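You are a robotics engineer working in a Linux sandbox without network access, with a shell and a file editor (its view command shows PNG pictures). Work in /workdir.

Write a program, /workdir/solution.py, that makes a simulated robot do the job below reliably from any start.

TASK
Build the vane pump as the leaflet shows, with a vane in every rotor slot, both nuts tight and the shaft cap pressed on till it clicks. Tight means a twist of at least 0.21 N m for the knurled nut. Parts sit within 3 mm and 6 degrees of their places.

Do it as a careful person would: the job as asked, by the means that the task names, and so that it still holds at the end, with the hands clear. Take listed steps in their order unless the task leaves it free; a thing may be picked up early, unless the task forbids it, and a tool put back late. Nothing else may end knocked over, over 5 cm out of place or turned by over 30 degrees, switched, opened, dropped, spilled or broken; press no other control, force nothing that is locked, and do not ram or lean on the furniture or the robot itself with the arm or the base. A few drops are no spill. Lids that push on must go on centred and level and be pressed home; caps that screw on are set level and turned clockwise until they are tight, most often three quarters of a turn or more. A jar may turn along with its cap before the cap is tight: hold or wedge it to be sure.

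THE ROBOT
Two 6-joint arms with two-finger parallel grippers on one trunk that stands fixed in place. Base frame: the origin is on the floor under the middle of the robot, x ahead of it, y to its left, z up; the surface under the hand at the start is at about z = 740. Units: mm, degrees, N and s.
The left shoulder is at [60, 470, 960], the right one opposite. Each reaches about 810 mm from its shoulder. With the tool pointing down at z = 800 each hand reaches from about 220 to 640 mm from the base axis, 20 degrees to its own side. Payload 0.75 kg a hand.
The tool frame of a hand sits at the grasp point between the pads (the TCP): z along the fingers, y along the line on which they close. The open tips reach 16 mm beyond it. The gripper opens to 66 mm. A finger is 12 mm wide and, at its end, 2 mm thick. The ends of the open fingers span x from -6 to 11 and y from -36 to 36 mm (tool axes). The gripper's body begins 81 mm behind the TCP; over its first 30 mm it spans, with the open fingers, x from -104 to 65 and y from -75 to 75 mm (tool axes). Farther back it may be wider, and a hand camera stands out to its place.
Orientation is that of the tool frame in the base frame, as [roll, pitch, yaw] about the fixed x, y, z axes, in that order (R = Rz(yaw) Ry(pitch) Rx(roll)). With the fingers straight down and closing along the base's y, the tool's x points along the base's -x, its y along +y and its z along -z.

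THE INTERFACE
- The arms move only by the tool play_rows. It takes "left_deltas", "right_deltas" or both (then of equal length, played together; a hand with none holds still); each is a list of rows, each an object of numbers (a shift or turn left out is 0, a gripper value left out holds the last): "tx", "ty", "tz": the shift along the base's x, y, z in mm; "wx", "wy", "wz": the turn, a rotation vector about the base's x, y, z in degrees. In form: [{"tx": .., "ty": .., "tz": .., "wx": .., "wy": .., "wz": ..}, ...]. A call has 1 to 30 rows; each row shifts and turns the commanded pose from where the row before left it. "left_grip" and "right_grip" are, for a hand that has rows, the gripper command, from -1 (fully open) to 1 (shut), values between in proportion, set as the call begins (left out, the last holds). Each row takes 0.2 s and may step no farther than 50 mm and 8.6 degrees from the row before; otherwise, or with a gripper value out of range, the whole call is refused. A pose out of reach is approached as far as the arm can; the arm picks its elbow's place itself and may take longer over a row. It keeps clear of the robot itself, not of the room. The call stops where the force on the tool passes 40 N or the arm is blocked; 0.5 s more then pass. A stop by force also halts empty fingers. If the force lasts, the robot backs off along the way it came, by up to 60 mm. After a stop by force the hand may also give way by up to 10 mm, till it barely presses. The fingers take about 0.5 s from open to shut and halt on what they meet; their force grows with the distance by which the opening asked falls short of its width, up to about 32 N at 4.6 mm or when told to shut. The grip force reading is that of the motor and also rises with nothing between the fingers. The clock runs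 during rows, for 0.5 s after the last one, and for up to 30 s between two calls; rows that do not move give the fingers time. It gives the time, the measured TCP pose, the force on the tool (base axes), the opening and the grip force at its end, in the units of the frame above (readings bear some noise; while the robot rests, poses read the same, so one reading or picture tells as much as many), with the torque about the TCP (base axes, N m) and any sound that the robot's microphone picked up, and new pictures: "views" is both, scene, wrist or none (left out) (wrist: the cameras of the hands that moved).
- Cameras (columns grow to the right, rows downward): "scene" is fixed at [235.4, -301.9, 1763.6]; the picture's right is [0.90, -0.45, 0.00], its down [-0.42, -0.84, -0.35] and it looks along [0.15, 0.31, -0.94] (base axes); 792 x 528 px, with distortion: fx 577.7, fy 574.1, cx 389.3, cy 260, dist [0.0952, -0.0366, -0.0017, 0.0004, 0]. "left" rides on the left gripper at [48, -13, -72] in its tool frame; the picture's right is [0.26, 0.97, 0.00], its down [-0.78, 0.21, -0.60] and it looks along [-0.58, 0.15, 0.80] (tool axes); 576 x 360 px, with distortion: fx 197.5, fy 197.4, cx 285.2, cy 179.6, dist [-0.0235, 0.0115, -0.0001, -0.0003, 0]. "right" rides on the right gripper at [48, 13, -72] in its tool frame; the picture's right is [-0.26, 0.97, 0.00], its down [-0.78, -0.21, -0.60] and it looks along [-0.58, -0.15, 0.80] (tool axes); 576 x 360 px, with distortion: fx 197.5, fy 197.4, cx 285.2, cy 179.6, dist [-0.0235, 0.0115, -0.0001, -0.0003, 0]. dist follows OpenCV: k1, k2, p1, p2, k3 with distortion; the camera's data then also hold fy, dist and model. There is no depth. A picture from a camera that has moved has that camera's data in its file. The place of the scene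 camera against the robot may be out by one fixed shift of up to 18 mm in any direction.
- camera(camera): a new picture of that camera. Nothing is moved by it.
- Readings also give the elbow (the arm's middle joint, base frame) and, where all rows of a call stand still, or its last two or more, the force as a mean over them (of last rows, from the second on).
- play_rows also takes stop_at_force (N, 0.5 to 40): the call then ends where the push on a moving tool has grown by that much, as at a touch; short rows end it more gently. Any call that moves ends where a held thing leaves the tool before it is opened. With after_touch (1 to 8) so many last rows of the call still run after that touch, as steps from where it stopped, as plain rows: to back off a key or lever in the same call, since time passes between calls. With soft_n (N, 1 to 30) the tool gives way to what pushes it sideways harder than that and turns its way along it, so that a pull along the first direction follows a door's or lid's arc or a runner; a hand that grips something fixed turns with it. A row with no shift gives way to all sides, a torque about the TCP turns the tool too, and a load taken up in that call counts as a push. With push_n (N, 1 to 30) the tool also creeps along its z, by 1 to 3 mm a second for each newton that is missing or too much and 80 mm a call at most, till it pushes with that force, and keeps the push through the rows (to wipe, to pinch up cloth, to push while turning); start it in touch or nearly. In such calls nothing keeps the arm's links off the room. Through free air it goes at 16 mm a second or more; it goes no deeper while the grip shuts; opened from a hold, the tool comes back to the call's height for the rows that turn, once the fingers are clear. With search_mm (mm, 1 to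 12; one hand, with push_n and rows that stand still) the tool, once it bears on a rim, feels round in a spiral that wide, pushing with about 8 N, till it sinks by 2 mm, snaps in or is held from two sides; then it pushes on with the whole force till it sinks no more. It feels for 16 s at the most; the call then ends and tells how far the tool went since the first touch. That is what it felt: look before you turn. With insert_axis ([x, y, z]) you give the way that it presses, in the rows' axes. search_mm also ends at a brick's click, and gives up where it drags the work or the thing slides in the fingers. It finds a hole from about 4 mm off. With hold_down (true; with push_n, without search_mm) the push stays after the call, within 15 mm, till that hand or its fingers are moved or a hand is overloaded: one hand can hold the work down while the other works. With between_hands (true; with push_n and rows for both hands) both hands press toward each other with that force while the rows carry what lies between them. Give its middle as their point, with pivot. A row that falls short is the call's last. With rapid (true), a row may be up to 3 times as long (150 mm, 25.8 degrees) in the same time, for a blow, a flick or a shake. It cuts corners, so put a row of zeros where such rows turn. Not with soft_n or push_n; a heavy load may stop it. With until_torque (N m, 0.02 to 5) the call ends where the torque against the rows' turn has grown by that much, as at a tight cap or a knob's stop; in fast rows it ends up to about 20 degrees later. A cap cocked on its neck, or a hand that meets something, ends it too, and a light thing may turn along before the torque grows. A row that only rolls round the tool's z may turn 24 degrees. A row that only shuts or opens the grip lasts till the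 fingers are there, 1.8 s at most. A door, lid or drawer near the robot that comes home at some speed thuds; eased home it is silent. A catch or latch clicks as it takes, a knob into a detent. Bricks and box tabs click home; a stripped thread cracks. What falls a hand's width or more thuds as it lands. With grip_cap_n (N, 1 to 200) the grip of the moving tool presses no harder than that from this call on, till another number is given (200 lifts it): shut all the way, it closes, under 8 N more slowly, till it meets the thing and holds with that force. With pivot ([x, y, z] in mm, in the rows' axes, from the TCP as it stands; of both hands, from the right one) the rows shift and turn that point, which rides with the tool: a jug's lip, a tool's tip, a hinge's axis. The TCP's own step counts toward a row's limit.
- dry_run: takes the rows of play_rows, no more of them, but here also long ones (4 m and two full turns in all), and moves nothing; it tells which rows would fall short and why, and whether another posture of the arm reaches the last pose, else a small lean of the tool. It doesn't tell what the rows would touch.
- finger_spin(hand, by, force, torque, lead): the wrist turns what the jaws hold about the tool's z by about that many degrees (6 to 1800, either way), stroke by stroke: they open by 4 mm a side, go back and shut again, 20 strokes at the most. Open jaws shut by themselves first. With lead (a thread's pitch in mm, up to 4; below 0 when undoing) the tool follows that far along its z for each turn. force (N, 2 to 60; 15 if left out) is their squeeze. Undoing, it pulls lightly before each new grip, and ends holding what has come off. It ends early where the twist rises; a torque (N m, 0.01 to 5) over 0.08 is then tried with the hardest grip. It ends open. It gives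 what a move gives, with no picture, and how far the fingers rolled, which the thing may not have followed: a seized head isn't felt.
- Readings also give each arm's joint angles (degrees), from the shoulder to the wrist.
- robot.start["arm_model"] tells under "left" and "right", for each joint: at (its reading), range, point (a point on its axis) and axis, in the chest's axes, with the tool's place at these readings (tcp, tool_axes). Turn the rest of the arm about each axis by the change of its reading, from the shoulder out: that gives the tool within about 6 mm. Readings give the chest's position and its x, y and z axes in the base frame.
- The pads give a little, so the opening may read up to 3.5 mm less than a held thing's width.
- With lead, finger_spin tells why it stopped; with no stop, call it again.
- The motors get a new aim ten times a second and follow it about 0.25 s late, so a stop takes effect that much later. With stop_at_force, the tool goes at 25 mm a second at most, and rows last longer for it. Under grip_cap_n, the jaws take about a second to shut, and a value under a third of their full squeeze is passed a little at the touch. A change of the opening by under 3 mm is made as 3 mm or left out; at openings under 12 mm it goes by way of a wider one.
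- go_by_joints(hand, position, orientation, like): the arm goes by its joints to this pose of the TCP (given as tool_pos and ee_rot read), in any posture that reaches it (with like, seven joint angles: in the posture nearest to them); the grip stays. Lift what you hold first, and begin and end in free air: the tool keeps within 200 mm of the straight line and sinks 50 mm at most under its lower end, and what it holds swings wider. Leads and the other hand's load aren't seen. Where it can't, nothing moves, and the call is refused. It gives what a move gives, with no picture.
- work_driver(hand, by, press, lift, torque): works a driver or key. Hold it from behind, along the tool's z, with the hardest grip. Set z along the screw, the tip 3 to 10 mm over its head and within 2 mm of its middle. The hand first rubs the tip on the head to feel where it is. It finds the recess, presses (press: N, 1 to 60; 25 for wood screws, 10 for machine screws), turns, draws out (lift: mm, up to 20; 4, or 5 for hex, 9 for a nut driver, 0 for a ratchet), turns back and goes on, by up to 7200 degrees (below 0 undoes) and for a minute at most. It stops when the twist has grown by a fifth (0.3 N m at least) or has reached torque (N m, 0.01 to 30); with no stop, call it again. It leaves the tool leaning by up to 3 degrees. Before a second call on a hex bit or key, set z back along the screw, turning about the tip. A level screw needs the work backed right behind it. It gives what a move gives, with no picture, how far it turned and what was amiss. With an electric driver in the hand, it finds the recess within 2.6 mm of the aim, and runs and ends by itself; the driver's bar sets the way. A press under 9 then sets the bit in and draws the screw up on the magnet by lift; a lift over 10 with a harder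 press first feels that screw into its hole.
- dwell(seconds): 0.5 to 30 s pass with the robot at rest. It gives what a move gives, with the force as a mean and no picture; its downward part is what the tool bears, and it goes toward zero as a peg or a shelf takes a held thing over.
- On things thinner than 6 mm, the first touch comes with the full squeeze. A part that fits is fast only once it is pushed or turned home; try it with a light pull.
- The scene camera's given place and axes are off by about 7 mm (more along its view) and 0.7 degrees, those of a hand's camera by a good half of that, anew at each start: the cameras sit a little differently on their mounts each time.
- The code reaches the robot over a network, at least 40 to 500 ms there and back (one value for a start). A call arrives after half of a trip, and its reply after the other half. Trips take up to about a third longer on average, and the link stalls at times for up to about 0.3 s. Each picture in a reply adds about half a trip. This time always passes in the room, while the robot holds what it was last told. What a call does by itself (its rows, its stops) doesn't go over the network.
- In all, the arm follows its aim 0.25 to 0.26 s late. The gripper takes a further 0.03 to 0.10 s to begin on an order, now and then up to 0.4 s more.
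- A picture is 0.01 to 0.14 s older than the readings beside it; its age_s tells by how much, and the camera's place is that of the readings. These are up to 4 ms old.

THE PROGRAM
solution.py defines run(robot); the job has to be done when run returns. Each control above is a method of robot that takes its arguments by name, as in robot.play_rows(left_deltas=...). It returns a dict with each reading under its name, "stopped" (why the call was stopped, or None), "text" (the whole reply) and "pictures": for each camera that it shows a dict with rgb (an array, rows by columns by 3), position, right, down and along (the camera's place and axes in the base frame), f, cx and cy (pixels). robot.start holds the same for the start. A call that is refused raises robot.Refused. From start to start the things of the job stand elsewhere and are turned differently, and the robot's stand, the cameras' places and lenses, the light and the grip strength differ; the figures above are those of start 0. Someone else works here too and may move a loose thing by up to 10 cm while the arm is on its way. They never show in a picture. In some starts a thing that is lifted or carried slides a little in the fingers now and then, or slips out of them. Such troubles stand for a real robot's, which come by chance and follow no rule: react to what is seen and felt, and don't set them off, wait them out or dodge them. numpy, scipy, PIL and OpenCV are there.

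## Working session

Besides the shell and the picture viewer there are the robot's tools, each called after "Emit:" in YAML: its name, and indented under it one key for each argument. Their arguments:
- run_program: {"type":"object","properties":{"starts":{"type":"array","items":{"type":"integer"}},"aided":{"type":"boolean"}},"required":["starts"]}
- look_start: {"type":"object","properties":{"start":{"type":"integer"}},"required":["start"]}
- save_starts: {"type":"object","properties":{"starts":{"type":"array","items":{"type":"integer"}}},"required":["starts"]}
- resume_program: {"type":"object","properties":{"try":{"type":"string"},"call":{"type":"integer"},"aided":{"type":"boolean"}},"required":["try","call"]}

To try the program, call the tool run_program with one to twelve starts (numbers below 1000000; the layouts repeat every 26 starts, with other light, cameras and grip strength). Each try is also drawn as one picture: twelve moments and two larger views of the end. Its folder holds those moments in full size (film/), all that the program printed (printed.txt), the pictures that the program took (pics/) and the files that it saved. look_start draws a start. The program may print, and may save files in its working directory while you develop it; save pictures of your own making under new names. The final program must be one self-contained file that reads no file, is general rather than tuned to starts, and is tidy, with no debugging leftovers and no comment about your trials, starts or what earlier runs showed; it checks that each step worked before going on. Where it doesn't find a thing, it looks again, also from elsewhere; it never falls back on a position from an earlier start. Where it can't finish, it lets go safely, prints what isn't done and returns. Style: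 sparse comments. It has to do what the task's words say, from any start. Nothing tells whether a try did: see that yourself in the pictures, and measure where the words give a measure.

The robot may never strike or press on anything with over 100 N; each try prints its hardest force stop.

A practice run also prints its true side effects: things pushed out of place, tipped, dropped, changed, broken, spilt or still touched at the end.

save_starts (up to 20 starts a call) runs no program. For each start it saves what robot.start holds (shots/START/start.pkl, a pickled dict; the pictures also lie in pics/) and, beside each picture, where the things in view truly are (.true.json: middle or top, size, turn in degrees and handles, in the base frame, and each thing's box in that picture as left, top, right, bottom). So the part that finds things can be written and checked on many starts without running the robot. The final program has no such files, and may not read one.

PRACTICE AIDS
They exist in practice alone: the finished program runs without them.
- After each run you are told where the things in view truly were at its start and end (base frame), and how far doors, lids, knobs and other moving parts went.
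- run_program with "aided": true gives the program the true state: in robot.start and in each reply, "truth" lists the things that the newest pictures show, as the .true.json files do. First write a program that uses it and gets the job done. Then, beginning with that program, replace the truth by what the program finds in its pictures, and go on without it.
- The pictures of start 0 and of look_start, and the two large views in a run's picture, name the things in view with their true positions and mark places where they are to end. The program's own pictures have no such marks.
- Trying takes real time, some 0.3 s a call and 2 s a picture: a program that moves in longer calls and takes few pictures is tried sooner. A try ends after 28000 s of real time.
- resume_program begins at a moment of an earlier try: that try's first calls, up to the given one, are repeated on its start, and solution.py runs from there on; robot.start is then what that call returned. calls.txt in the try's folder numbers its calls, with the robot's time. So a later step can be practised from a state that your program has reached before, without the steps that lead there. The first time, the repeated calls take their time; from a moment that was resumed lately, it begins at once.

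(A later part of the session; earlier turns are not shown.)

```bash
cd /workdir; cat src/e_kin.py src/g_arm.py src/h_plan.py
```

```text
# ---------------------------------------------------------------- the arms' kinematics

SIDES = {'left': 1, 'right': -1}
LOWEST = np.array([-120, -70, 25, -170, 12, -170.0])
HIGHEST = np.array([120, 68.5, 170, 170, 122, 170.0])
CRANK, BONE, WRIST = 59.55, 300.0, 199.8
FLANGE = ry(90)


def shoulder(hand):
    return np.array([60, 470.0 * SIDES[hand], 960])


def chain(hand, q):
    """The tool's pose, and each joint's axis and a point on it."""
    s = -SIDES[hand]
    R1 = rz(s * q[0]) @ ry(q[1])
    R3 = R1 @ ry(q[2] - 90)
    R4 = R3 @ rx(s * q[3])
    R6 = R4 @ ry(q[4]) @ rx(s * q[5])
    top = shoulder(hand)
    elbow = top + R1 @ (CRANK, 0, BONE)
    wrist = elbow + R3[:, 0] * BONE
    axes = np.array([s * UP, R1[:, 1], R1[:, 1], s * R3[:, 0], R4[:, 1], s * R6[:, 0]])
    return frame(wrist + R6[:, 0] * WRIST, R6 @ FLANGE), axes, np.array([top, top, elbow, wrist, wrist, wrist])


def forward(hand, q):
    return chain(hand, q)[0]


def jacobian(hand, q, point):
    """Shift of a point that rides with the tool, and the tool's turn, per degree of each joint."""
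    _, axes, points = chain(hand, q)
    return np.vstack([np.cross(axes, point - points).T * DEG, axes.T])


def inverse(hand, M):
    """Joint angles for one tool pose or a stack of them, with the wrist bent down; NaN out of reach."""
    s = -SIDES[hand]
    w = M[..., :3, 3] - M[..., :3, 2] * WRIST - shoulder(hand)
    d, upper, crank = norm(w, axis=-1), np.hypot(CRANK, BONE), np.arctan2(CRANK, BONE)
    with np.errstate(invalid='ignore'):
        q2 = np.pi + crank - np.arccos((upper ** 2 + BONE ** 2 - d * d) / (2 * BONE * upper))
        q1 = (np.arctan2(np.hypot(w[..., 0], w[..., 1]), w[..., 2]) - crank
              - np.arccos((upper ** 2 + d * d - BONE ** 2) / (2 * upper * d)))
    q0, pitch = np.arctan2(w[..., 1], w[..., 0]), q1 + q2 - np.pi / 2
    x = np.stack([np.cos(q0) * np.cos(pitch), np.sin(q0) * np.cos(pitch), -np.sin(pitch)], -1)
    y = np.stack([-np.sin(q0), np.cos(q0), 0 * q0], -1)
    W = np.stack([x, y, np.cross(x, y)], -2) @ M[..., :3, :3] @ FLANGE.T
    return np.stack([s * q0, q1, q2, s * np.arctan2(W[..., 1, 0], -W[..., 2, 0]), np.arccos(np.clip(W[..., 0, 0], -1, 1)),
                     s * np.arctan2(W[..., 0, 1], W[..., 0, 2])], -1) / DEG


def strain(q):
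    """0 for an easy posture, rising toward the joints' ends, full stretch and a straight wrist; inf beyond."""
    with np.errstate(invalid='ignore'):
        room = np.minimum(q - LOWEST, HIGHEST - q)
        cost = (np.maximum(1 - room / (10, 8, 25, 25, 18, 15), 0) ** 2).sum(-1)
        return np.where((room >= 0).all(-1), cost, np.inf)


# ---------------------------------------------------------------- moving a soft arm

ROW_KEYS = ('tx', 'ty', 'tz', 'wx', 'wy', 'wz')
JOINT_PACE = np.array([3.6, 3.6, 4.5, 7.5, 6.5, 7.5])
GIVE = np.array([0.0, 0.22, 0.25, 2.0, 1.0, 0.0])


class Trouble(Exception):
    """A step did not work out."""


class Lost(Trouble):
    """A thing cannot be found."""


class Arm:
    """Aims each joint beyond its goal by its droop and its friction band, both learnt as it moves."""

    def __init__(self, cell, name):
        self.cell, self.name, self.hand = cell, name, cell.world.hands[name]
        self.command = self.aim = None
        self.load, self.hold, self.weight, self.asked, self.phase = None, None, 0.0, OPEN, 0.0
        self.lag = np.array([[0, -1.1, -0.43, 0, 0, 0], [0.08, 0.92, 0.45, 0.2, 0.2, 0.2], [0, 3.6, 0, 0, 0, 0]]).T
        self.lag_cov = np.array([np.diag(d) ** 2 for d in [(0.03, 0.03, 0), (0.3, 0.12, 1), (0.2, 0.1, 0)] + [(0.06, 0.06, 0)] * 3])

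    def pose(self):
        return self.hand.pose()

    def take(self, reply):
        R = Rotation.from_euler('xyz', reply[self.name + '_ee_rot'], degrees=True).as_matrix()
        self.reading = frame(reply[self.name + '_tool_pos'], R)
        q = inverse(self.name, self.reading)
        if np.isnan(q).any():
            q = np.array(reply[self.name + '_joint angles'], float)[[0, 1, 3, 4, 5, 6]]
        self.hand.read(q, reply[self.name + '_opening'])

    def jump(self, goal):
        """Goes to a pose by the robot's own planner, which also makes the commanded pose known."""
        q = inverse(self.name, goal)
        euler = Rotation.from_matrix(goal[:3, :3]).as_euler('xyz', degrees=True)
        reply = self.cell.take(self.cell.robot.go_by_joints(
            hand=self.name, position=goal[:3, 3].tolist(), orientation=euler.tolist(), like=np.insert(q, 2, 0).tolist()))
        self.command, self.aim = (self.reading, self.hand.q) if reply['stopped'] else (goal, q)

    def stretch(self, q):
        return jacobian(self.name, q, xf(forward(self.name, q), (0, 0, -150)))[2, 1] / DEG / 1000 + 0.49

    def droop(self, q, push=0.0):
        """Aim minus angle at which the joints rest while the tool presses down with push."""
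        levers = jacobian(self.name, q, xf(forward(self.name, q), PINCH))[2] / DEG / 1000
        return self.lag[:, 0] + self.lag[:, 2] * self.stretch(q) + GIVE * levers * (self.weight - push)

    def play(self, aims, **options):
        rows, at = [], self.command
        for aim in aims:
            goal = forward(self.name, aim)
            d = delta(at, goal)
            n = int(max(norm(d[:3]) / 49, norm(d[3:]) / 8.5)) + 1
            rows += [dict(zip(ROW_KEYS, (d / n).tolist()))] * n
            at = goal
        for i in range(0, len(rows), 30):
            reply = self.cell.take(self.cell.robot.play_rows(**{self.name + '_deltas': rows[i:i + 30]}, **options))
            if reply['stopped']:
                self.jump(forward(self.name, self.hand.q + self.droop(self.hand.q)))
                return reply
        self.command, self.aim = at, aims[-1]
        return reply

    def follow(self, path, free=True, push=0.0, wait=0, **options):
        """Moves through true joint angles after wait rows; a move that meets nothing (free) teaches the lag."""
        start, band = self.hand.q, self.lag[:, 1]
        rest = start + self.droop(start, push)
        at, aim, way, run, aims = start, np.clip(self.aim, rest - band, rest + band), np.zeros(6), np.zeros(6), []
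        for q in np.array(path) - self.hand.error():
            moves = np.abs(q - at) > 0.03
            run = np.where(moves, np.abs(q - at) + run * (np.sign(q - at) == way), run)
            way = np.where(moves, np.sign(q - at), way)
            if not aims and np.abs(rest + way * band - aim)[moves].max(initial=0) > 0.3:
                aims.append(np.where(moves, rest + 0.8 * way * band, aim))
            aim, at = np.where(moves, q + self.droop(q, push) + way * band, aim), np.where(moves, q, at)
            aims.append(aim)
        reply = self.play([np.clip(self.aim, rest - band, rest + band)] * wait + aims, **options)
        miss = at - self.hand.q
        self.lag_cov[1:3, 0, 0] += 0.0004 + (0.002 * norm((at - start)[:3])) ** 2
        if free and not reply['stopped'] and np.abs(miss).max() < 1.3:
            for j in np.flatnonzero((run > 0.8) | ((self.hand.q - start) * way > 0.25)):
                H, P = np.array([1, way[j], self.stretch(at)]), self.lag_cov[j]
                gain = P @ H / (H @ P @ H + (0.12, 0.13, 0.22, 0.22, 0.22, 0.25)[j] ** 2)
                self.lag[j] += gain * miss[j]
                P -= np.outer(gain, H @ P)
            self.lag[:, 1] = self.lag[:, 1].clip(0, (0.5, 1.8, 0.9, 0.6, 0.6, 0.6))
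        return reply

    def straight(self, goal, step=20.0, start=None):
        """Joint angles along the straight way to goal, or None where the arm can't follow it."""
        start = self.pose() if start is None else start
        d = delta(start, goal)
        n = int(max(norm(d[:3]) / step, norm(d[3:]) / 5)) + 1
        path = inverse(self.name, np.array([moved(start, d * k / n) for k in range(n + 1)]))
        with np.errstate(invalid='ignore'):
            fine = (path[1:] > LOWEST - (0, 0, 9, 3, 4, 3)).all() and (path[1:] < HIGHEST + 2).all()
        return path[1:] if fine and np.abs(np.diff(path, axis=0)).max() < 40 else None

    def line(self, goal, step=20.0, free=True, **options):
        path = self.straight(goal, step)
        if path is None:
            raise Trouble(f'the {self.name} hand cannot reach where it has to go')
        return self.follow(path, free, **options)

    def trim(self, goal, point=PINCH, across=0.6, height=1.5, tries=3):
        """Brings a point of the tool to where goal has it, with the lighter joints as far as they will do."""
        for _ in range(tries):
            pose, q = self.pose(), self.hand.joints()
            d = np.r_[xf(goal, point) - xf(pose, point), delta(pose, goal)[3:]]
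            if norm(d[:2]) < across and abs(d[2]) < height and norm(d[3:]) < 1.5:
                return True
            J = jacobian(self.name, q, xf(pose, point))
            weights = np.array([8, 8, 4 * across / height, 1, 1, 1])
            for first in (3, 2):
                dq = np.zeros(6)
                A = J[:, first:] * weights[:, None]
                dq[first:] = np.linalg.solve(A.T @ A + np.eye(6 - first) * 0.3, A.T @ (d * weights))
                left = d - J @ dq
                if norm(left[:2]) < 0.5 * across and abs(left[2]) < 0.8 * height and norm(left[3:]) < 1.3:
                    self.follow([q + dq])
                    break
            else:
                self.line(goal, 6)
        return False

    def sway(self, start, goal, point, radius, twist=0.0, pace=0.7, push=0.0):
        """Creeps from start to goal while the light joints take a point of the tool round in small circles."""
        d = delta(start, goal)
        n = int(np.clip(norm(d[:3]) / pace, 5, 20))
        path = inverse(self.name, np.array([moved(start, d * min(k / n, 1)) for k in range(1, n + 2)]))
        if np.isnan(path).any():
            raise Trouble(f'the {self.name} hand cannot reach where it has to go')
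        light, weights = [0, 3, 4, 5], np.array([1, 1, 0.1, 0.5, 0.5, 1.5])
        J = jacobian(self.name, path[0], xf(start, point))[:, light] * weights[:, None]
        self.phase += 2.4
        for k, a in enumerate(self.phase + 1.25 * np.arange(n)):
            want = np.array([radius * np.cos(a), radius * np.sin(a), 0, 0, 0, twist * np.sin(0.6 * a)]) * weights
            path[k, light] += np.linalg.solve(J.T @ J + 0.05 * np.eye(4), J.T @ want)
        return self.follow(path, False, push)

    def relax(self):
        """Sets each aim where its joint neither pushes nor pulls."""
        return self.play([self.hand.q + self.droop(self.hand.q)])

    def fingers(self, opening):
        """The option that sends the fingers to an opening as a move begins."""
        self.asked = opening
        return {self.name + '_grip': float(np.clip(1 - opening / 33, -1, 1))}

    def grip(self, opening, rows=3):
        self.play([self.aim] * rows, **self.fingers(opening))
        return self.hand.opening

    def spans(self, width):
        return -3.8 < self.hand.opening - width < 2.5

    def take_up(self, thing, hold):
        """Notes that the shut fingers have squared the thing up and carry it."""
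        M = inv(self.pose()) @ thing.pose()
        y = M[1, :3]
        if hold.curved:
            face = np.r_[y[:2] / norm(y[:2]), 0]
        else:
            face = np.eye(3)[np.argmax(np.abs(y))] * np.sign(y[np.argmax(np.abs(y))])
        M = frame(PINCH, turn(np.cross(M[:3, :3] @ face, (0, 1, 0)) / DEG)) @ frame(-PINCH) @ M
        M[1, 3] -= xf(M, (hold.x * np.sign(xf(inv(M), PINCH)[0]), 0, hold.height + 4))[1]
        thing.put(self.hand, M, pinch_doubt(M, 1.0, 2.5))
        self.load, self.hold, self.weight = thing, hold, thing.kind.weight
        self.lag_cov[1:3, 0, 0] += (0.1 * self.weight) ** 2

    def drop(self):
        self.lag_cov[1:3, 0, 0] += (0.1 * self.weight) ** 2
        self.load, self.weight = None, 0.0


def pinch_doubt(M, slide, pivot):
    """Covariance of a thing, at M in the tool, that may slide and pivot between the pads."""
    A = adjoint(inv(M) @ frame(PINCH))
    return A @ np.diag([slide, 0.3 * slide, slide, 0.35 * pivot, pivot, 0.35 * pivot]) ** 2 @ A.T
# ---------------------------------------------------------------- clearance, ways and grips

FAR = 30.0
TILTS = np.arange(-40, 66, 5)


class Body:
    """Solids and skin points of several shapes in one frame."""

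    def __init__(self, placed=(), grow=0.0):
        self.solids = [s.at(M, grow) for shape, M in placed for s in shape.solids]
        self.skin = np.vstack([np.zeros((0, 3))] + [xf(M, shape.skin) for shape, M in placed])
        self.grow = np.full(len(self.skin), grow)

    def __add__(self, other):
        both = Body()
        both.solids, both.skin = self.solids + other.solids, np.vstack([self.skin, other.skin])
        both.grow = np.r_[self.grow, other.grow]
        return both

    def clearance(self, poses, room):
        """How near this body comes to the table or to room, at each pose; FAR at the most."""
        R, p = poses[:, :3, :3], poses[:, :3, 3]
        skin = self.skin @ R.transpose(0, 2, 1) + p[:, None]
        gap = np.minimum(skin[..., 2].min(1) - TABLE, FAR)
        low, high = skin.min((0, 1)) - FAR - 15, skin.max((0, 1)) + FAR + 15
        keep = ((room.skin > low) & (room.skin < high)).all(1)
        points, grow = room.skin[keep], room.grow[keep]
        for s in self.solids:
            i, j = np.nonzero(cdist(R @ s.centre + p, points) < s.radius + FAR)
            np.minimum.at(gap, i, s.distance(np.einsum('nk,nkj->nj', points[j] - p[i], R[i])) - grow[j])
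        flat_skin = skin.reshape(-1, 3)
        for s in room.solids:
            if norm(np.clip(s.centre, low, high) - s.centre) < s.radius:
                i = np.flatnonzero(cdist(flat_skin, s.centre[None])[:, 0] < s.radius + FAR)
                np.minimum.at(gap, i // len(self.skin), s.distance(flat_skin[i]))
        return gap


def things_body(things):
    return Body([(t.kind.shape, t.pose()) for t in things])


def hand_body(opening, load=None, at=np.eye(4), grow=0.0):
    return Body([(hand_shape(round(opening)), at)] + ([(load.kind.shape, at @ load.M)] if load else []), grow)


def arm_body(arm, pose=None):
    """A hand with its load and forearm, and a margin, as something for the other hand to keep clear of."""
    pose = arm.pose() if pose is None else pose
    _, _, points = chain(arm.name, np.nan_to_num(inverse(arm.name, pose)))
    forearm = Shape().hull([p + c for p in points[2:4] for c in grid(*[(-36, 36)] * 3)])
    return hand_body(arm.hand.opening, arm.load, pose, 12) + Body([(forearm, np.eye(4))], 12)


def crowding(gap, least, ample):
    return np.where(gap < least, np.inf, np.maximum(1 - (gap - least) / (ample - least), 0) ** 2)


def pinches(azimuths, height):
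    """Tool poses, by azimuth and tilt, that pinch the z axis with the fingertips down to height."""
    poses = np.array([[tool((0, 0, 0), a, t) for t in TILTS] for a in azimuths])
    lowest = (poses[..., 2, :3] @ np.array([(8.1, 0, 16.3), (-1.8, 0, 16.3)]).T).min(-1)
    poses[..., :3, 3] = -poses[..., :3, :3] @ PINCH
    poses[..., 2, 3] = height - lowest
    return poses


@functools.lru_cache(None)
def grip_poses(kind, hold):
    """A hold as tool poses in the thing's frame, by like side, azimuth on that side and tilt."""
    centre = UP * (hold.height + 5)
    poses = frame(centre + (hold.x, 0, 0), rx(hold.roll)) @ frame(-centre) @ pinches(hold.azimuths, hold.height)
    return np.array([flat(yaw=side) @ poses for side in range(0, 360, kind.period or 10)])


def skews(kind, hold):
    """Small turns by which the open fingers may stand askew to a plate, which they then square up: price, turn."""
    angles = grid((0, 5, -5), (0, 8, -8), [0]) if kind in PLATES and not hold.spare else [(0, 0, 0)]
    return [(abs(roll) / 10 + abs(yaw) / 20, frame(kind.middle, rz(yaw) @ rx(roll)) @ frame(-kind.middle))
            for roll, yaw, _ in angles]


def pose_costs(hand, poses, rise, room=None, first=None, then=None):
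    """How awkward it is to come down by rise to each tool pose, with the fingers at one opening and then at another."""
    shape, poses = poses.shape[:-2], poses.reshape(-1, 4, 4)
    above, near = (poses + frame(shift) - np.eye(4) for shift in (rise, 1.5 * UP))
    q, q_above = inverse(hand, poses), inverse(hand, above)
    cost = np.maximum(strain(q), strain(q_above)) + 0.4 * (poses[:, 2, 2] + 1)
    cost += 0.1 * (np.nan_to_num(q[:, 5]) / 90) ** 2 + np.where(np.abs(q - q_above).max(1) < 60, 0, np.inf)
    if room is not None:
        for opening, at, least, ample, weight in ((first, near, -0.5, 4, 3), (then, near, -2.5, 3, 1), (first, above, 1, 10, 0.7)):
            i = np.flatnonzero(cost < np.inf)
            if len(i):
                cost[i] += weight * crowding(hand_body(opening).clearance(at[i], room), least, ample)
    return cost.reshape(shape)


def joint_path(corners, pace=1.0):
    path = []
    for a, b in zip(corners, corners[1:]):
        n = int(np.max(np.abs(b - a) / JOINT_PACE / pace)) + 1
        path += [a + (b - a) * (k + 1) / n for k in range(n)]
    return path


def find_way(arm, goal, room):
    """Corners, in joint angles, of a clear way to goal; None if there is none."""
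    a, b = arm.hand.joints(), inverse(arm.name, goal)
    if np.isnan(b).any():
        return None
    body = hand_body(max(arm.hand.opening, arm.asked), arm.load)
    ends = body.clearance(np.array([arm.pose(), goal]), room)

    def lifted(q, height, back=0):
        pose = forward(arm.name, q)
        inward = (shoulder(arm.name) - pose[:3, 3]) * (1, 1, 0)
        for more in (0, 15, 40):
            up = inverse(arm.name, shifted(pose, UP * height + inward / norm(inward) * (back + more)))
            if strain(up) < np.inf and np.abs(up - q).max() < 70:
                return up
        return q - (0, height / 10, 0, 0, 0, 0)

    home = inverse(arm.name, home_pose(arm.name))
    ways = [[a, b]]
    for height, back in ((25, 0), (55, 0), (40, 50), (90, 0), (90, 60), (140, 20), (60, 120), (160, 100)):
        up_a, up_b = lifted(a, height, back), lifted(b, height, back)
        ways += [[a, up_a, b], [a, up_b, b], [a, up_a, up_b, b]]
    for height in (30, 70, 130):
        ways += [[a, lifted(a, height), home, lifted(b, height), b]]
    best = (-5.0, None)
    for corners in sorted(ways, key=lambda w: len(joint_path(w))):
        poses = np.array([forward(arm.name, q) for q in [a] + joint_path(corners, 0.4)])
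        went = np.r_[0, np.cumsum(norm(np.diff(poses[:, :3, 3], axis=0), axis=1))]
        need = np.minimum(np.minimum(ends[0] + 0.2 * went, ends[1] + 0.2 * (went[-1] - went)) - 1, 20)
        spare = (body.clearance(poses, room) - need).min()
        if spare > 0:
            return corners
        best = max(best, (spare, corners), key=lambda c: c[0])
    return best[1]


def home_pose(hand):
    return tool((300, 400 * SIDES[hand], 1000), -15 * SIDES[hand], -5)


def aside_pose(hand):
    return tool((230, 640 * SIDES[hand], 1020), 42 * SIDES[hand], -10)


def viewpoints(hand, target, distances, elevations, aims=(11, 24)):
    """Tool poses from which the hand's camera has target clear of its fingers."""
    poses = []
    for azimuth, elevation, aim, distance in itertools.product(range(0, 360, 15), elevations, aims, distances):
        pose = tool((0, 0, 0), azimuth, 90 - elevation - aim)
        eye = target - rz(azimuth) @ ry(elevation) @ (distance, 0, 0)
        poses.append(shifted(pose, eye - xf(pose, CAMERA[hand][:3, 3])))
    return np.array(poses)
```

```bash
cd /workdir; cat src/d_view.py src/f_world.py
```

```text
# ---------------------------------------------------------------- pictures

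class View:
    """One picture: its lens, its stated pose and its fields of edges and colours."""

    def __init__(self, picture, tones=(0, 255)):
        self.rgb = np.asarray(picture['rgb'])
        self.size = np.array(self.rgb.shape[1::-1])
        u, _, vt = np.linalg.svd(np.array([picture['right'], picture['down'], picture['along']], float).T)
        self.pose = frame(picture['position'], u @ vt)
        self.K = np.array([[picture['f'], 0, picture['cx']],
                           [0, picture.get('fy', picture['f']), picture['cy']], [0, 0, 1]], float)
        self.dist = np.array(picture.get('dist', np.zeros(5)), float)
        self.limit = (self.rays([(0, 0), self.size])[:, :2] ** 2).sum(1).max() * 1.1
        soft = cv2.GaussianBlur(np.sqrt(np.clip(self.rgb, *tones).astype(np.float32) + 10) * 16, (0, 0), 0.75)
        gx, gy = (cv2.Scharr(soft, -1, *d, scale=1 / 32) for d in ((1, 0), (0, 1)))
        self.energy = np.dstack([(gx * gx - gy * gy).sum(2), (2 * gx * gy).sum(2)])
        strength = np.hypot(self.energy[..., 0], self.energy[..., 1])
        self.faint = max(2.6 * np.sqrt(np.median(strength[::3, ::3])), 3.0)
        self.field = self.energy / (strength + (1.5 * self.faint) ** 2)[..., None]
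        self.colours = {}

    def likeness(self, colour):
        if colour not in self.colours:
            r, g, b = cv2.split(np.log(cv2.GaussianBlur(self.rgb.astype(np.float32), (0, 0), 0.7) + 4))
            off = sum(((c - m) / s) ** 2 for c, m, s in zip((r - g, b - g, g), *COLOURS[colour]))
            self.colours[colour] = 1 / (1 + (off / 4) ** 3)
        return self.colours[colour]

    def sample(self, image, C):
        uv = np.clip(self.pixels(C) + 0.5, 0, self.size - 1).astype(int)
        return image[uv[..., 1], uv[..., 0]]

    def ground_edges(self, C):
        """The field of edge directions in the axes of a grid of points C."""
        uv = self.pixels(C)
        e = self.sample(cv2.GaussianBlur(self.field, (0, 0), 1.0), C) * self.shows(C)[..., None]
        half = np.arctan2(e[..., 1], e[..., 0]) / 2
        nx, ny = ((np.gradient(uv, axis=k) * np.stack([np.cos(half), np.sin(half)], -1)).sum(-1) for k in (1, 0))
        out = np.dstack([nx * nx - ny * ny, 2 * nx * ny]) * (norm(e, axis=-1) / (nx * nx + ny * ny + 1e-9))[..., None]
        return cv2.GaussianBlur(out.astype(np.float32), (0, 0), 0.7)

    def pixels(self, C):
        z = np.maximum(C[..., 2], 1e-3)
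        x, y = C[..., 0] / z, C[..., 1] / z
        r = np.minimum(x * x + y * y, self.limit)
        k1, k2, p1, p2, k3 = self.dist
        g = 1 + r * (k1 + r * (k2 + r * k3))
        return np.stack([self.K[0, 0] * (x * g + 2 * p1 * x * y + p2 * (r + 2 * x * x)) + self.K[0, 2],
                         self.K[1, 1] * (y * g + p1 * (r + 2 * y * y) + 2 * p2 * x * y) + self.K[1, 2]], -1)

    def rays(self, uv):
        n = cv2.undistortPoints(np.array(uv, float).reshape(-1, 1, 2), self.K, self.dist)[:, 0]
        return np.c_[n, np.ones(len(n))]

    def shows(self, C):
        uv = self.pixels(C)
        return (C[..., 2] > 15) & (uv > 3).all(-1) & (uv < self.size - 4).all(-1)

    def normals(self, C, D):
        """Pixels of edge samples, the edges' normals there and the pixel length each stands for."""
        uv, ahead = self.pixels(np.stack([C, C + 0.05 * D]))
        t = (ahead - uv) * 20
        length = norm(t, axis=-1) + 1e-9
        return uv, t[..., ::-1] * (1, -1) / length[..., None], length * SPACING

    def edges_near(self, uv, n, spread):
        """Offset along n of the likeliest edge near each pixel, and the trust in it."""
        reach = int(2.2 * spread + 2)
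        d = np.arange(-reach, reach + 0.1, 0.5)
        at = (uv[:, None] + d[None, :, None] * n[:, None]).astype(np.float32)
        e = cv2.remap(self.energy, at[..., 0], at[..., 1], cv2.INTER_CUBIC)
        g = np.sqrt(np.maximum(e[..., 0] * (n[:, :1] ** 2 - n[:, 1:] ** 2) + e[..., 1] * 2 * n[:, :1] * n[:, 1:], 0))
        a, b, c = g[:, :-2], g[:, 1:-1], g[:, 2:]
        peak = (b >= a) & (b > c)
        offset = d[1:-1] + peak * 0.25 * (a - c) / np.minimum(a - 2 * b + c, -1e-6)
        trust = peak * b * b / (b * b + self.faint ** 2) * np.exp(-0.5 * (offset / spread) ** 2)
        pick = np.arange(len(uv)), (trust * (b + 3 * self.faint) ** 0.3).argmax(1)
        return offset[pick], trust[pick]


class Sight:
    """Edge samples P, D of a thing that should show in a view; M below is its pose in the camera."""

    def __init__(self, view, P, D, weight):
        self.view, self.P, self.D, self.weight = view, P, D, weight
        self.size = weight.sum()

    @classmethod
    def of(cls, view, shape, M, screens=(), most=300):
        """screens are solids, in the camera's frame, that may hide the shape."""
        eye = inv(M)[:3, 3]
        P, D = shape.outline(eye)
        keep = view.shows(xf(M, P)) & ~hidden(shape.solids, eye, P)
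        P, D = P[keep], D[keep]
        length = view.normals(xf(M, P), D @ M[:3, :3].T)[2]
        step = max(2.0, length.sum() / most)
        keep = np.diff(np.floor(np.cumsum(length) / step), prepend=0) > 0
        keep[keep] = ~hidden(screens, np.zeros(3), xf(M, P[keep]))
        return cls(view, P[keep], D[keep], np.clip(length[keep], step, max(step, 6.0)) / 4)

    def project(self, M):
        return self.view.normals(xf(M, self.P), self.D @ M[:3, :3].T)[:2]

    def score(self, M, spread=1.0):
        """Share of the edges that the picture bears out."""
        if len(self.P) < 4:
            return 0.0
        return np.average(self.view.edges_near(*self.project(M), spread)[1], weights=self.weight)

    def slopes(self, M, n):
        """How far each sample moves along n for a small shift and turn of the thing in its own axes."""
        C = xf(M, self.P)
        a = n * self.view.K[[0, 1], [0, 1]] / C[:, 2:]
        a = np.c_[a, -(a * C[:, :2]).sum(1) / C[:, 2]] @ M[:3, :3]
        return np.c_[a, np.cross(self.P, a) * DEG]

    def blur(self, M, cov):
        """How many pixels the edges may be off, given the pose's covariance."""
        J = self.slopes(M, self.project(M)[1])
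        return np.sqrt(np.percentile(((J @ cov) * J).sum(1), 80).clip(0))

    def terms(self, M, spread):
        uv, n = self.project(M)
        offset, trust = self.view.edges_near(uv, n, spread)
        J = self.slopes(M, n)
        w = trust * self.weight / (0.6 + 0.5 * spread ** 2)
        return J.T @ (J * w[:, None]), J.T @ (w * offset)

    def settle(self, M, prior, cov, spreads):
        """Pose near M that fits the edges best, drawn toward prior by its covariance."""
        for spread in spreads:
            H, g = self.terms(M, spread)
            M = M @ nudge(np.linalg.solve(np.eye(6) + cov @ H, cov @ g - local_delta(prior, M)))
        return M

    def shifts(self, M, reach, count=3):
        """Poses like M, shifted in the picture by up to reach, that lie best on its edges: (score, pose)."""
        uv, n = self.project(M)
        field = cv2.copyMakeBorder(self.view.field, reach, reach, reach, reach, cv2.BORDER_CONSTANT)
        windows = np.lib.stride_tricks.sliding_window_view(field, (2 * reach + 1,) * 2, axis=(0, 1))
        u, v = np.clip(uv.round(), 0, self.view.size - 1).astype(int).T
        direction = np.c_[n[:, 0] ** 2 - n[:, 1] ** 2, 2 * n[:, 0] * n[:, 1]] * (self.weight / self.size)[:, None]
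        total = cv2.GaussianBlur(np.tensordot(direction.astype(np.float32), windows[v, u], 2), (0, 0), 0.9)
        v, u = np.nonzero(total >= cv2.dilate(total, np.ones((5, 5))))
        found, middle = [], uv.mean(0)
        for i in np.argsort(-total[v, u])[:count]:
            a, b = (r / norm(r) for r in self.view.rays([middle, middle + (u[i] - reach, v[i] - reach)]))
            found.append((total[v[i], u[i]], frame(R=turn(np.cross(a, b) / DEG)) @ M))
        return found

    def search(self, prior, cov, tries=4):
        """The pose within the prior's covariance that the picture bears out best, and its score."""
        blur, starts = self.blur(prior, cov), [prior]
        information = np.linalg.inv(cov + np.eye(6) * 1e-3)

        def surprise(M):
            d = local_delta(prior, M)
            return d @ information @ d

        if blur > 1.6:
            J = self.slopes(prior, self.project(prior)[1])
            n = self.project(prior)[1]
            J -= n @ np.linalg.lstsq(n, J, rcond=1e-3)[0]
            root = np.linalg.cholesky(cov + np.eye(6) * 1e-6)
            _, warp, modes = np.linalg.svd(J @ root / np.sqrt(len(J)), full_matrices=False)
            steps = [np.linspace(-2.2, 2.2, 2 * min(int(w / 1.3), most) + 1) if w > 1.3 else [0]
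                     for w, most in zip(warp, (3, 1))]
            found = []
            for a in itertools.product(*steps):
                for value, M in self.shifts(prior @ nudge(root @ modes[:2].T @ a), int(min(3 * blur + 2, 45))):
                    found.append((value - 0.004 * np.dot(a, a), M))
            starts += [M for _, M in sorted(found, key=lambda f: -f[0])[:tries]]
        wide = min(max(blur, 1.3), 3.0)
        poses = [self.settle(M, prior, cov, (wide, wide, 0.5 * wide + 0.6, 1.3, 1.1)) for M in starts]
        scores = [self.score(M) - surprise(M) * min(0.006, 0.25 / self.size) for M in poses]
        return poses[int(np.argmax(scores))], max(scores)


# ---------------------------------------------------------------- what is known, and how well

STATES = 204
FLOOR = np.diag([0.1, 0.1, 0.1, 0.15, 0.15, 0.15]) ** 2
JOINT_ERROR = np.array([0.8, 1.0, 1.0, 2.0, 2.0, 2.5])
JOINT_PLAY = np.array([0.25, 0.35, 0.35, 0.7, 0.7, 0.7])


class Node:
    """A pose under a parent; its error has six entries in the world's covariance."""

    def __init__(self, world, parent=None, M=np.eye(4), sigma=np.zeros(6)):
        self.world, self.index = world, world.claim(self)
        self.put(parent, M, sigma)

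    def put(self, parent, M, sigma):
        self.parent, self.M = parent, M
        self.world.P[self.index] = self.world.P[:, self.index] = 0
        self.doubt(sigma)

    def doubt(self, sigma):
        sigma = np.asarray(sigma, float)
        self.world.P[self.index, self.index] += sigma if sigma.ndim == 2 else np.diag(sigma ** 2)

    def pose(self):
        return self.parent.pose() @ self.M if self.parent else self.M

    def slope(self):
        J = self.parent.slope() if self.parent else np.zeros((6, STATES))
        J[:, self.index] += adjoint(self.pose())
        return J

    def correct(self, dx):
        self.M = self.M @ nudge(dx[self.index])


class Hand:
    """A tool frame: the joints as read, plus a lasting error and a play that changes as they move."""

    def __init__(self, world, name):
        self.world, self.name, self.parent = world, name, None
        self.index, self.play_index = world.claim(self), world.claim()
        self.q, self.offset, self.play = None, np.zeros(6), np.zeros(6)
        self.opening = OPEN
        world.P[self.index, self.index] = np.diag(JOINT_ERROR ** 2)
        world.P[self.play_index, self.play_index] = np.diag(JOINT_PLAY ** 2)
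        self.camera = Node(world, self, CAMERA[name], (2.5, 3.2, 5.5, 0.35, 0.35, 0.35))

    def read(self, q, opening):
        if self.q is not None:
            step = np.abs(q - self.q)
            self.forget(np.where(step > 0.05, step, 0).clip(0, 1.5) / 40 + norm(step) / 70)
        self.q, self.opening = q, opening

    def forget(self, amount):
        keep, P, i = np.exp(-amount * np.ones(6)), self.world.P, self.play_index
        self.play *= keep
        P[i] *= keep[:, None]
        P[:, i] *= keep
        P[i, i] += np.diag(JOINT_PLAY ** 2 * (1 - keep ** 2))

    def loosen(self):
        self.world.P[self.play_index, self.play_index] += np.diag(1.5 * JOINT_PLAY) ** 2

    def error(self):
        return self.offset + self.play

    def joints(self):
        return self.q + self.error()

    def pose(self):
        return forward(self.name, self.joints())

    def slope(self):
        J = np.zeros((6, STATES))
        J[:, self.index] = J[:, self.play_index] = jacobian(self.name, self.joints(), np.zeros(3))
        return J

    def correct(self, dx):
        self.offset += dx[self.index]
        self.play += dx[self.play_index]

    def shape(self):
        return hand_shape(round(self.opening))


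class Thing(Node):
    def __init__(self, world, kind):
        super().__init__(world)
        self.kind, self.known, self.seen = kind, False, False
        self.score = self.size = 0.0
        world.things.append(self)

    def put(self, parent, M, sigma):
        super().put(parent, M, sigma)
        self.known = self.seen = True

    def root(self):
        return self.parent.root() if isinstance(self.parent, Thing) else self

    def middle(self):
        return xf(self.pose(), self.kind.middle)

    def solids(self, M=np.eye(4)):
        M = M @ self.pose()
        return [s.at(M) for s in self.kind.shape.solids]


class World:
    """Poses of hands, cameras and things, kept in one Kalman filter that is fed with edges."""

    def __init__(self):
        self.P, self.nodes, self.used, self.things = np.zeros((STATES, STATES)), [], 0, []
        self.hands = {name: Hand(self, name) for name in SIDES}
        self.scene = Node(self)

    def claim(self, node=None):
        self.nodes += [node] if node else []
        self.used += 6
        return slice(self.used - 6, self.used)

    def known(self):
        return [t for t in self.things if t.known]

    def correct(self, dx):
        for node in self.nodes:
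            node.correct(dx)

    def relative(self, camera, node):
        """The node's pose in the camera's frame, and its slope by the state in the node's own axes."""
        pose = node.pose()
        return inv(camera.pose()) @ pose, adjoint(inv(pose)) @ (node.slope() - camera.slope())

    def screens(self, camera):
        """Solids in the camera's frame, by their owner."""
        back = inv(camera.pose())
        out = {t: t.solids(back) for t in self.known()}
        for hand in self.hands.values():
            solids, M = hand.shape().solids, back @ hand.pose()
            out[hand] = [s.at(M, 0.9) for s in solids[:4]] if camera.parent is hand else [s.at(M, 1.5) for s in solids]
        return out

    def sights(self, view, camera, things):
        screens, back = self.screens(camera), inv(camera.pose())
        out = {}
        for t in things:
            M = back @ t.pose()
            if view.shows(xf(M, t.kind.shape.skin[::3])).any():
                sight = Sight.of(view, t.kind.shape, M, [s for o, solids in screens.items() if o is not t for s in solids])
                if len(sight.P) >= 4:
                    out[t] = sight
        return out

    def absorb(self, camera, lead, M, sights):
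        """Takes in the edges of the sights, starting with lead at pose M in the camera."""
        now, A = self.relative(camera, lead)
        total = self.P @ A.T @ np.linalg.solve(A @ self.P @ A.T + FLOOR * 0.1, local_delta(now, M))
        self.correct(total)
        sights = sights()
        if not sights:
            self.correct(-total)
            return sights
        for spread in (1.6, 1.3, 1.0, 1.0):
            rows, pulls = [], []
            for node, sight in sights.items():
                M, A = self.relative(camera, node)
                H, g = sight.terms(M, spread)
                soften = np.linalg.inv(np.eye(6) + H @ FLOOR)
                rows.append((A, soften @ H @ A))
                pulls.append(soften @ g)
            A, HA = (np.vstack(part) for part in zip(*rows))
            gain = np.linalg.solve(np.eye(len(A)) + A @ self.P @ HA.T, A @ self.P).T
            dx = gain @ (np.concatenate(pulls) + HA @ total) - total
            self.correct(dx)
            total += dx
        self.P -= gain @ HA @ self.P
        self.P = (self.P + self.P.T) / 2
        return sights

    def observe(self, view, camera, group, least=0.4, start=None):
        """Fits a group of things that lie firmly together. None: not in view; False: not borne out."""
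        lead = group[0]
        M, A = self.relative(camera, lead)
        if start is None:
            sights = self.sights(view, camera, group)
            if sum(s.size for s in sights.values()) < 7:
                return None
            inner = {t: inv(lead.pose()) @ t.pose() for t in sights}
            whole = Sight(view, np.vstack([xf(inner[t], s.P) for t, s in sights.items()]),
                          np.vstack([s.D @ inner[t][:3, :3].T for t, s in sights.items()]),
                          np.concatenate([s.weight for s in sights.values()]))
            start, score = whole.search(M, A @ self.P @ A.T + FLOOR)
            if score < least:
                return False
        for t, sight in self.absorb(camera, lead, start, lambda: self.sights(view, camera, group)).items():
            score = sight.score(self.relative(camera, t)[0])
            t.score = (t.score * t.size + score * sight.size) / (t.size + sight.size)
            t.size += sight.size
        return True

    def group(self, lead):
        return [lead] + [t for t in self.known() if t is not lead and t.root() is lead]

    def calibrate(self, picture, hand):
        """Finds where a hand's camera sits from the outline of its fingers."""
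        view, shape = View(picture, (62, 110)), hand_shape(round(hand.opening, 1))
        view.faint = 5.0
        M, A = self.relative(hand.camera, hand)
        keep = view.shows(xf(M, shape.P))
        sight = Sight(view, shape.P[keep], shape.D[keep], np.ones(keep.sum()))
        cov = A @ self.P @ A.T
        wide = min(max(2 * sight.blur(M, cov), 2), 14)
        poses = [sight.settle(M, M, cov, np.geomspace(spread, 1.2, 14)) for spread in (wide, wide / 2)]
        M = max(poses + [sight.search(M, cov)[0]], key=sight.score)
        if sight.score(M) < 0.68:
            return False
        self.absorb(hand.camera, hand, M, lambda: {hand: sight})
        return True

    def colour_score(self, view, camera, kind, pose, screens):
        C = xf(inv(camera.pose()) @ pose, kind.spots)
        C = C[view.shows(C) & ~hidden(screens, np.zeros(3), C)]
        return view.sample(view.likeness(kind.colour), C).mean() if len(C) >= 0.25 * len(kind.spots) else 0.0

    def candidates(self, view, camera, kind, rest, area, count):
        """Poses, turned about the vertical from rest, where the picture has the kind's colour: (value, pose)."""
        spots, skin = xf(rest, kind.spots), xf(rest, kind.shape.skin)
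        level = spots[:, 2].min() if kind is LEAFLET else spots[:, 2].mean()
        spots = spots[np.abs(spots[:, 2] - level) < 30, :2]
        step = float(np.clip(kind.radius / 14, 1.5, 5))
        pad = norm(skin[:, :2], axis=1).max() + 14
        x, y = np.meshgrid(np.arange(area[0] - pad, area[1] + pad, step), np.arange(area[2] - pad, area[3] + pad, step))
        points, eye = np.stack([x, y, 0 * x + level], -1), camera.pose()[:3, 3]
        C = xf(inv(camera.pose()), points)
        like = np.where(view.shows(C), view.sample(view.likeness(kind.colour), C), 0.25).astype(np.float32)
        lit = like > 0.3
        behind = C[lit] * (eye[2] - TABLE) / (eye[2] - level)
        taken = [s for o, solids in self.screens(camera).items() if getattr(o, 'kind', 0) not in (BOARD, TRAY) for s in solids]
        like[lit] *= 1 - 0.6 * hidden(taken, np.zeros(3), behind)
        like = cv2.GaussianBlur(like, (0, 0), 1.0)
        ground = view.ground_edges(xf(inv(camera.pose()), points)) if kind is BRONZE else None
        rim = np.array([(skin[np.argmax(skin @ d)] + 11 * d)[:2] for d in FACES[:16]])
        if kind is LEAFLET:
            rim = np.r_[spots - (22, 0), [(4, -222), (4, 222)] * 2]
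        period = kind.period if tilt_of(rest) < 10 or tilt_of(rest) > 170 else 360
        yaws = np.arange(-30, 31, 5) if kind is LEAFLET else np.arange(0, period, 10 if kind.radius > 80 else 15) - 180
        best, best_yaw, n = np.full(like.shape, -1, np.float32), np.zeros(like.shape), int(pad / step) + 4
        for yaw in yaws if len(yaws) else [0]:
            kernel = np.zeros((2 * n + 1,) * 2, np.float32)
            for P, weight in ((spots, 1), (rim, -0.7)):
                u, v = (P @ rz(yaw)[:2, :2].T / step + n + 0.5).astype(int).T
                np.add.at(kernel, (v, u), weight / len(P))
            value = cv2.filter2D(like, -1, kernel)
            if kind is BRONZE:
                value = 0.4 * value + outline_match(ground, xf(flat(yaw=yaw), kind.shape.P), kind.shape.D @ rz(yaw).T, step, n)
            best_yaw[value > best] = yaw
            best = np.maximum(best, value)
        inside = (x > area[0]) & (x < area[1]) & (y > area[2]) & (y < area[3])
        v, u = np.nonzero((best >= cv2.dilate(best, np.ones((9, 9)))) & inside & (best > 0.16))
        return [(best[v[i], u[i]], flat(x[v[i], u[i]], y[v[i], u[i]], 0, best_yaw[v[i], u[i]]) @ rest)
                for i in np.argsort(-best[v, u])[:count]]

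    def find(self, view, camera, kind, rests, area, lean, likely, count=6):
        """Looks for a thing within area: (score, pose, the level pose that it was sought from) or None.

        rests are the ways it may lie, lean is the spread of its height and tilt, likely tells where it can be."""
        back, eye = inv(camera.pose()), camera.pose()[:3, 3]
        screens = [s for o, solids in self.screens(camera).items() if getattr(o, 'kind', 0) is not BOARD for s in solids]
        found = []
        for rest in rests:
            for value, pose in self.candidates(view, camera, kind, rest, area, count):
                if not likely(pose):
                    continue
                ray = (pose[:3, 3] - eye) / (pose[2, 3] - eye[2])
                cov = np.diag([3.5, 3.5, 0, lean[1], lean[1], 6 if kind.period or tilt_of(rest) > 10 else 0]) ** 2
                cov[:3, :3] += np.outer(ray, ray) * lean[0] ** 2
                back_turn = adjoint(frame(R=pose[:3, :3].T))
                cov, M = back_turn @ cov @ back_turn.T, back @ pose
                sight = Sight.of(view, kind.shape, M, screens, 160)
                if len(sight.P) < 6:
                    continue
                prior, M = M, sight.search(M, cov)[0]
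                sight = Sight.of(view, kind.shape, M, screens)
                if len(sight.P) < 6:
                    continue
                M = sight.settle(M, prior, cov, (1.5, 1.2, 1.0))
                share = min(sight.size / max(Sight.of(view, kind.shape, M, (), 100).size, 1) * 1.4, 1)
                colour = self.colour_score(view, camera, kind, camera.pose() @ M, screens)
                score = sight.score(M) * np.sqrt(colour * share * min(value + 0.45, 1))
                found.append((score, camera.pose() @ M, pose))
        return max(found, key=lambda f: f[0], default=None)

    def enter(self, view, camera, thing, found, lean):
        """Enters a thing where find saw it."""
        _, pose, level = found
        spin = heading((pose[:3, :3] @ level[:3, :3].T)[:, 0])
        level = frame((*pose[:2, 3], level[2, 3]), rz(spin) @ level[:3, :3])
        thing.put(None, level, lying_doubt(level, 30, *lean, 15 if thing.kind.period or tilt_of(level) > 10 else 0))
        self.observe(view, camera, [thing], start=inv(camera.pose()) @ pose)


def outline_match(field, P, D, step, n):
    """How well the top edges of the samples P, D lie on a field of edge directions, for each shift."""
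    top = P[:, 2] > P[:, 2].max() - 1
    kernel = np.zeros((2 * n + 1, 2 * n + 1, 2), np.float32)
    (u, v), (dx, dy) = (P[top, :2] / step + n + 0.5).astype(int).T, D[top, :2].T
    np.add.at(kernel, (v, u), np.c_[dy * dy - dx * dx, -2 * dx * dy] / top.sum())
    return 2 * sum(cv2.filter2D(field[..., k], -1, kernel[..., k]) for k in (0, 1))


def lying_doubt(pose, across, height, tilt, yaw):
    """Covariance in a pose's own axes from spreads in the room's axes."""
    A = adjoint(frame(R=pose[:3, :3].T))
    return A @ np.diag([across, across, height, tilt, tilt, yaw]) ** 2 @ A.T
```

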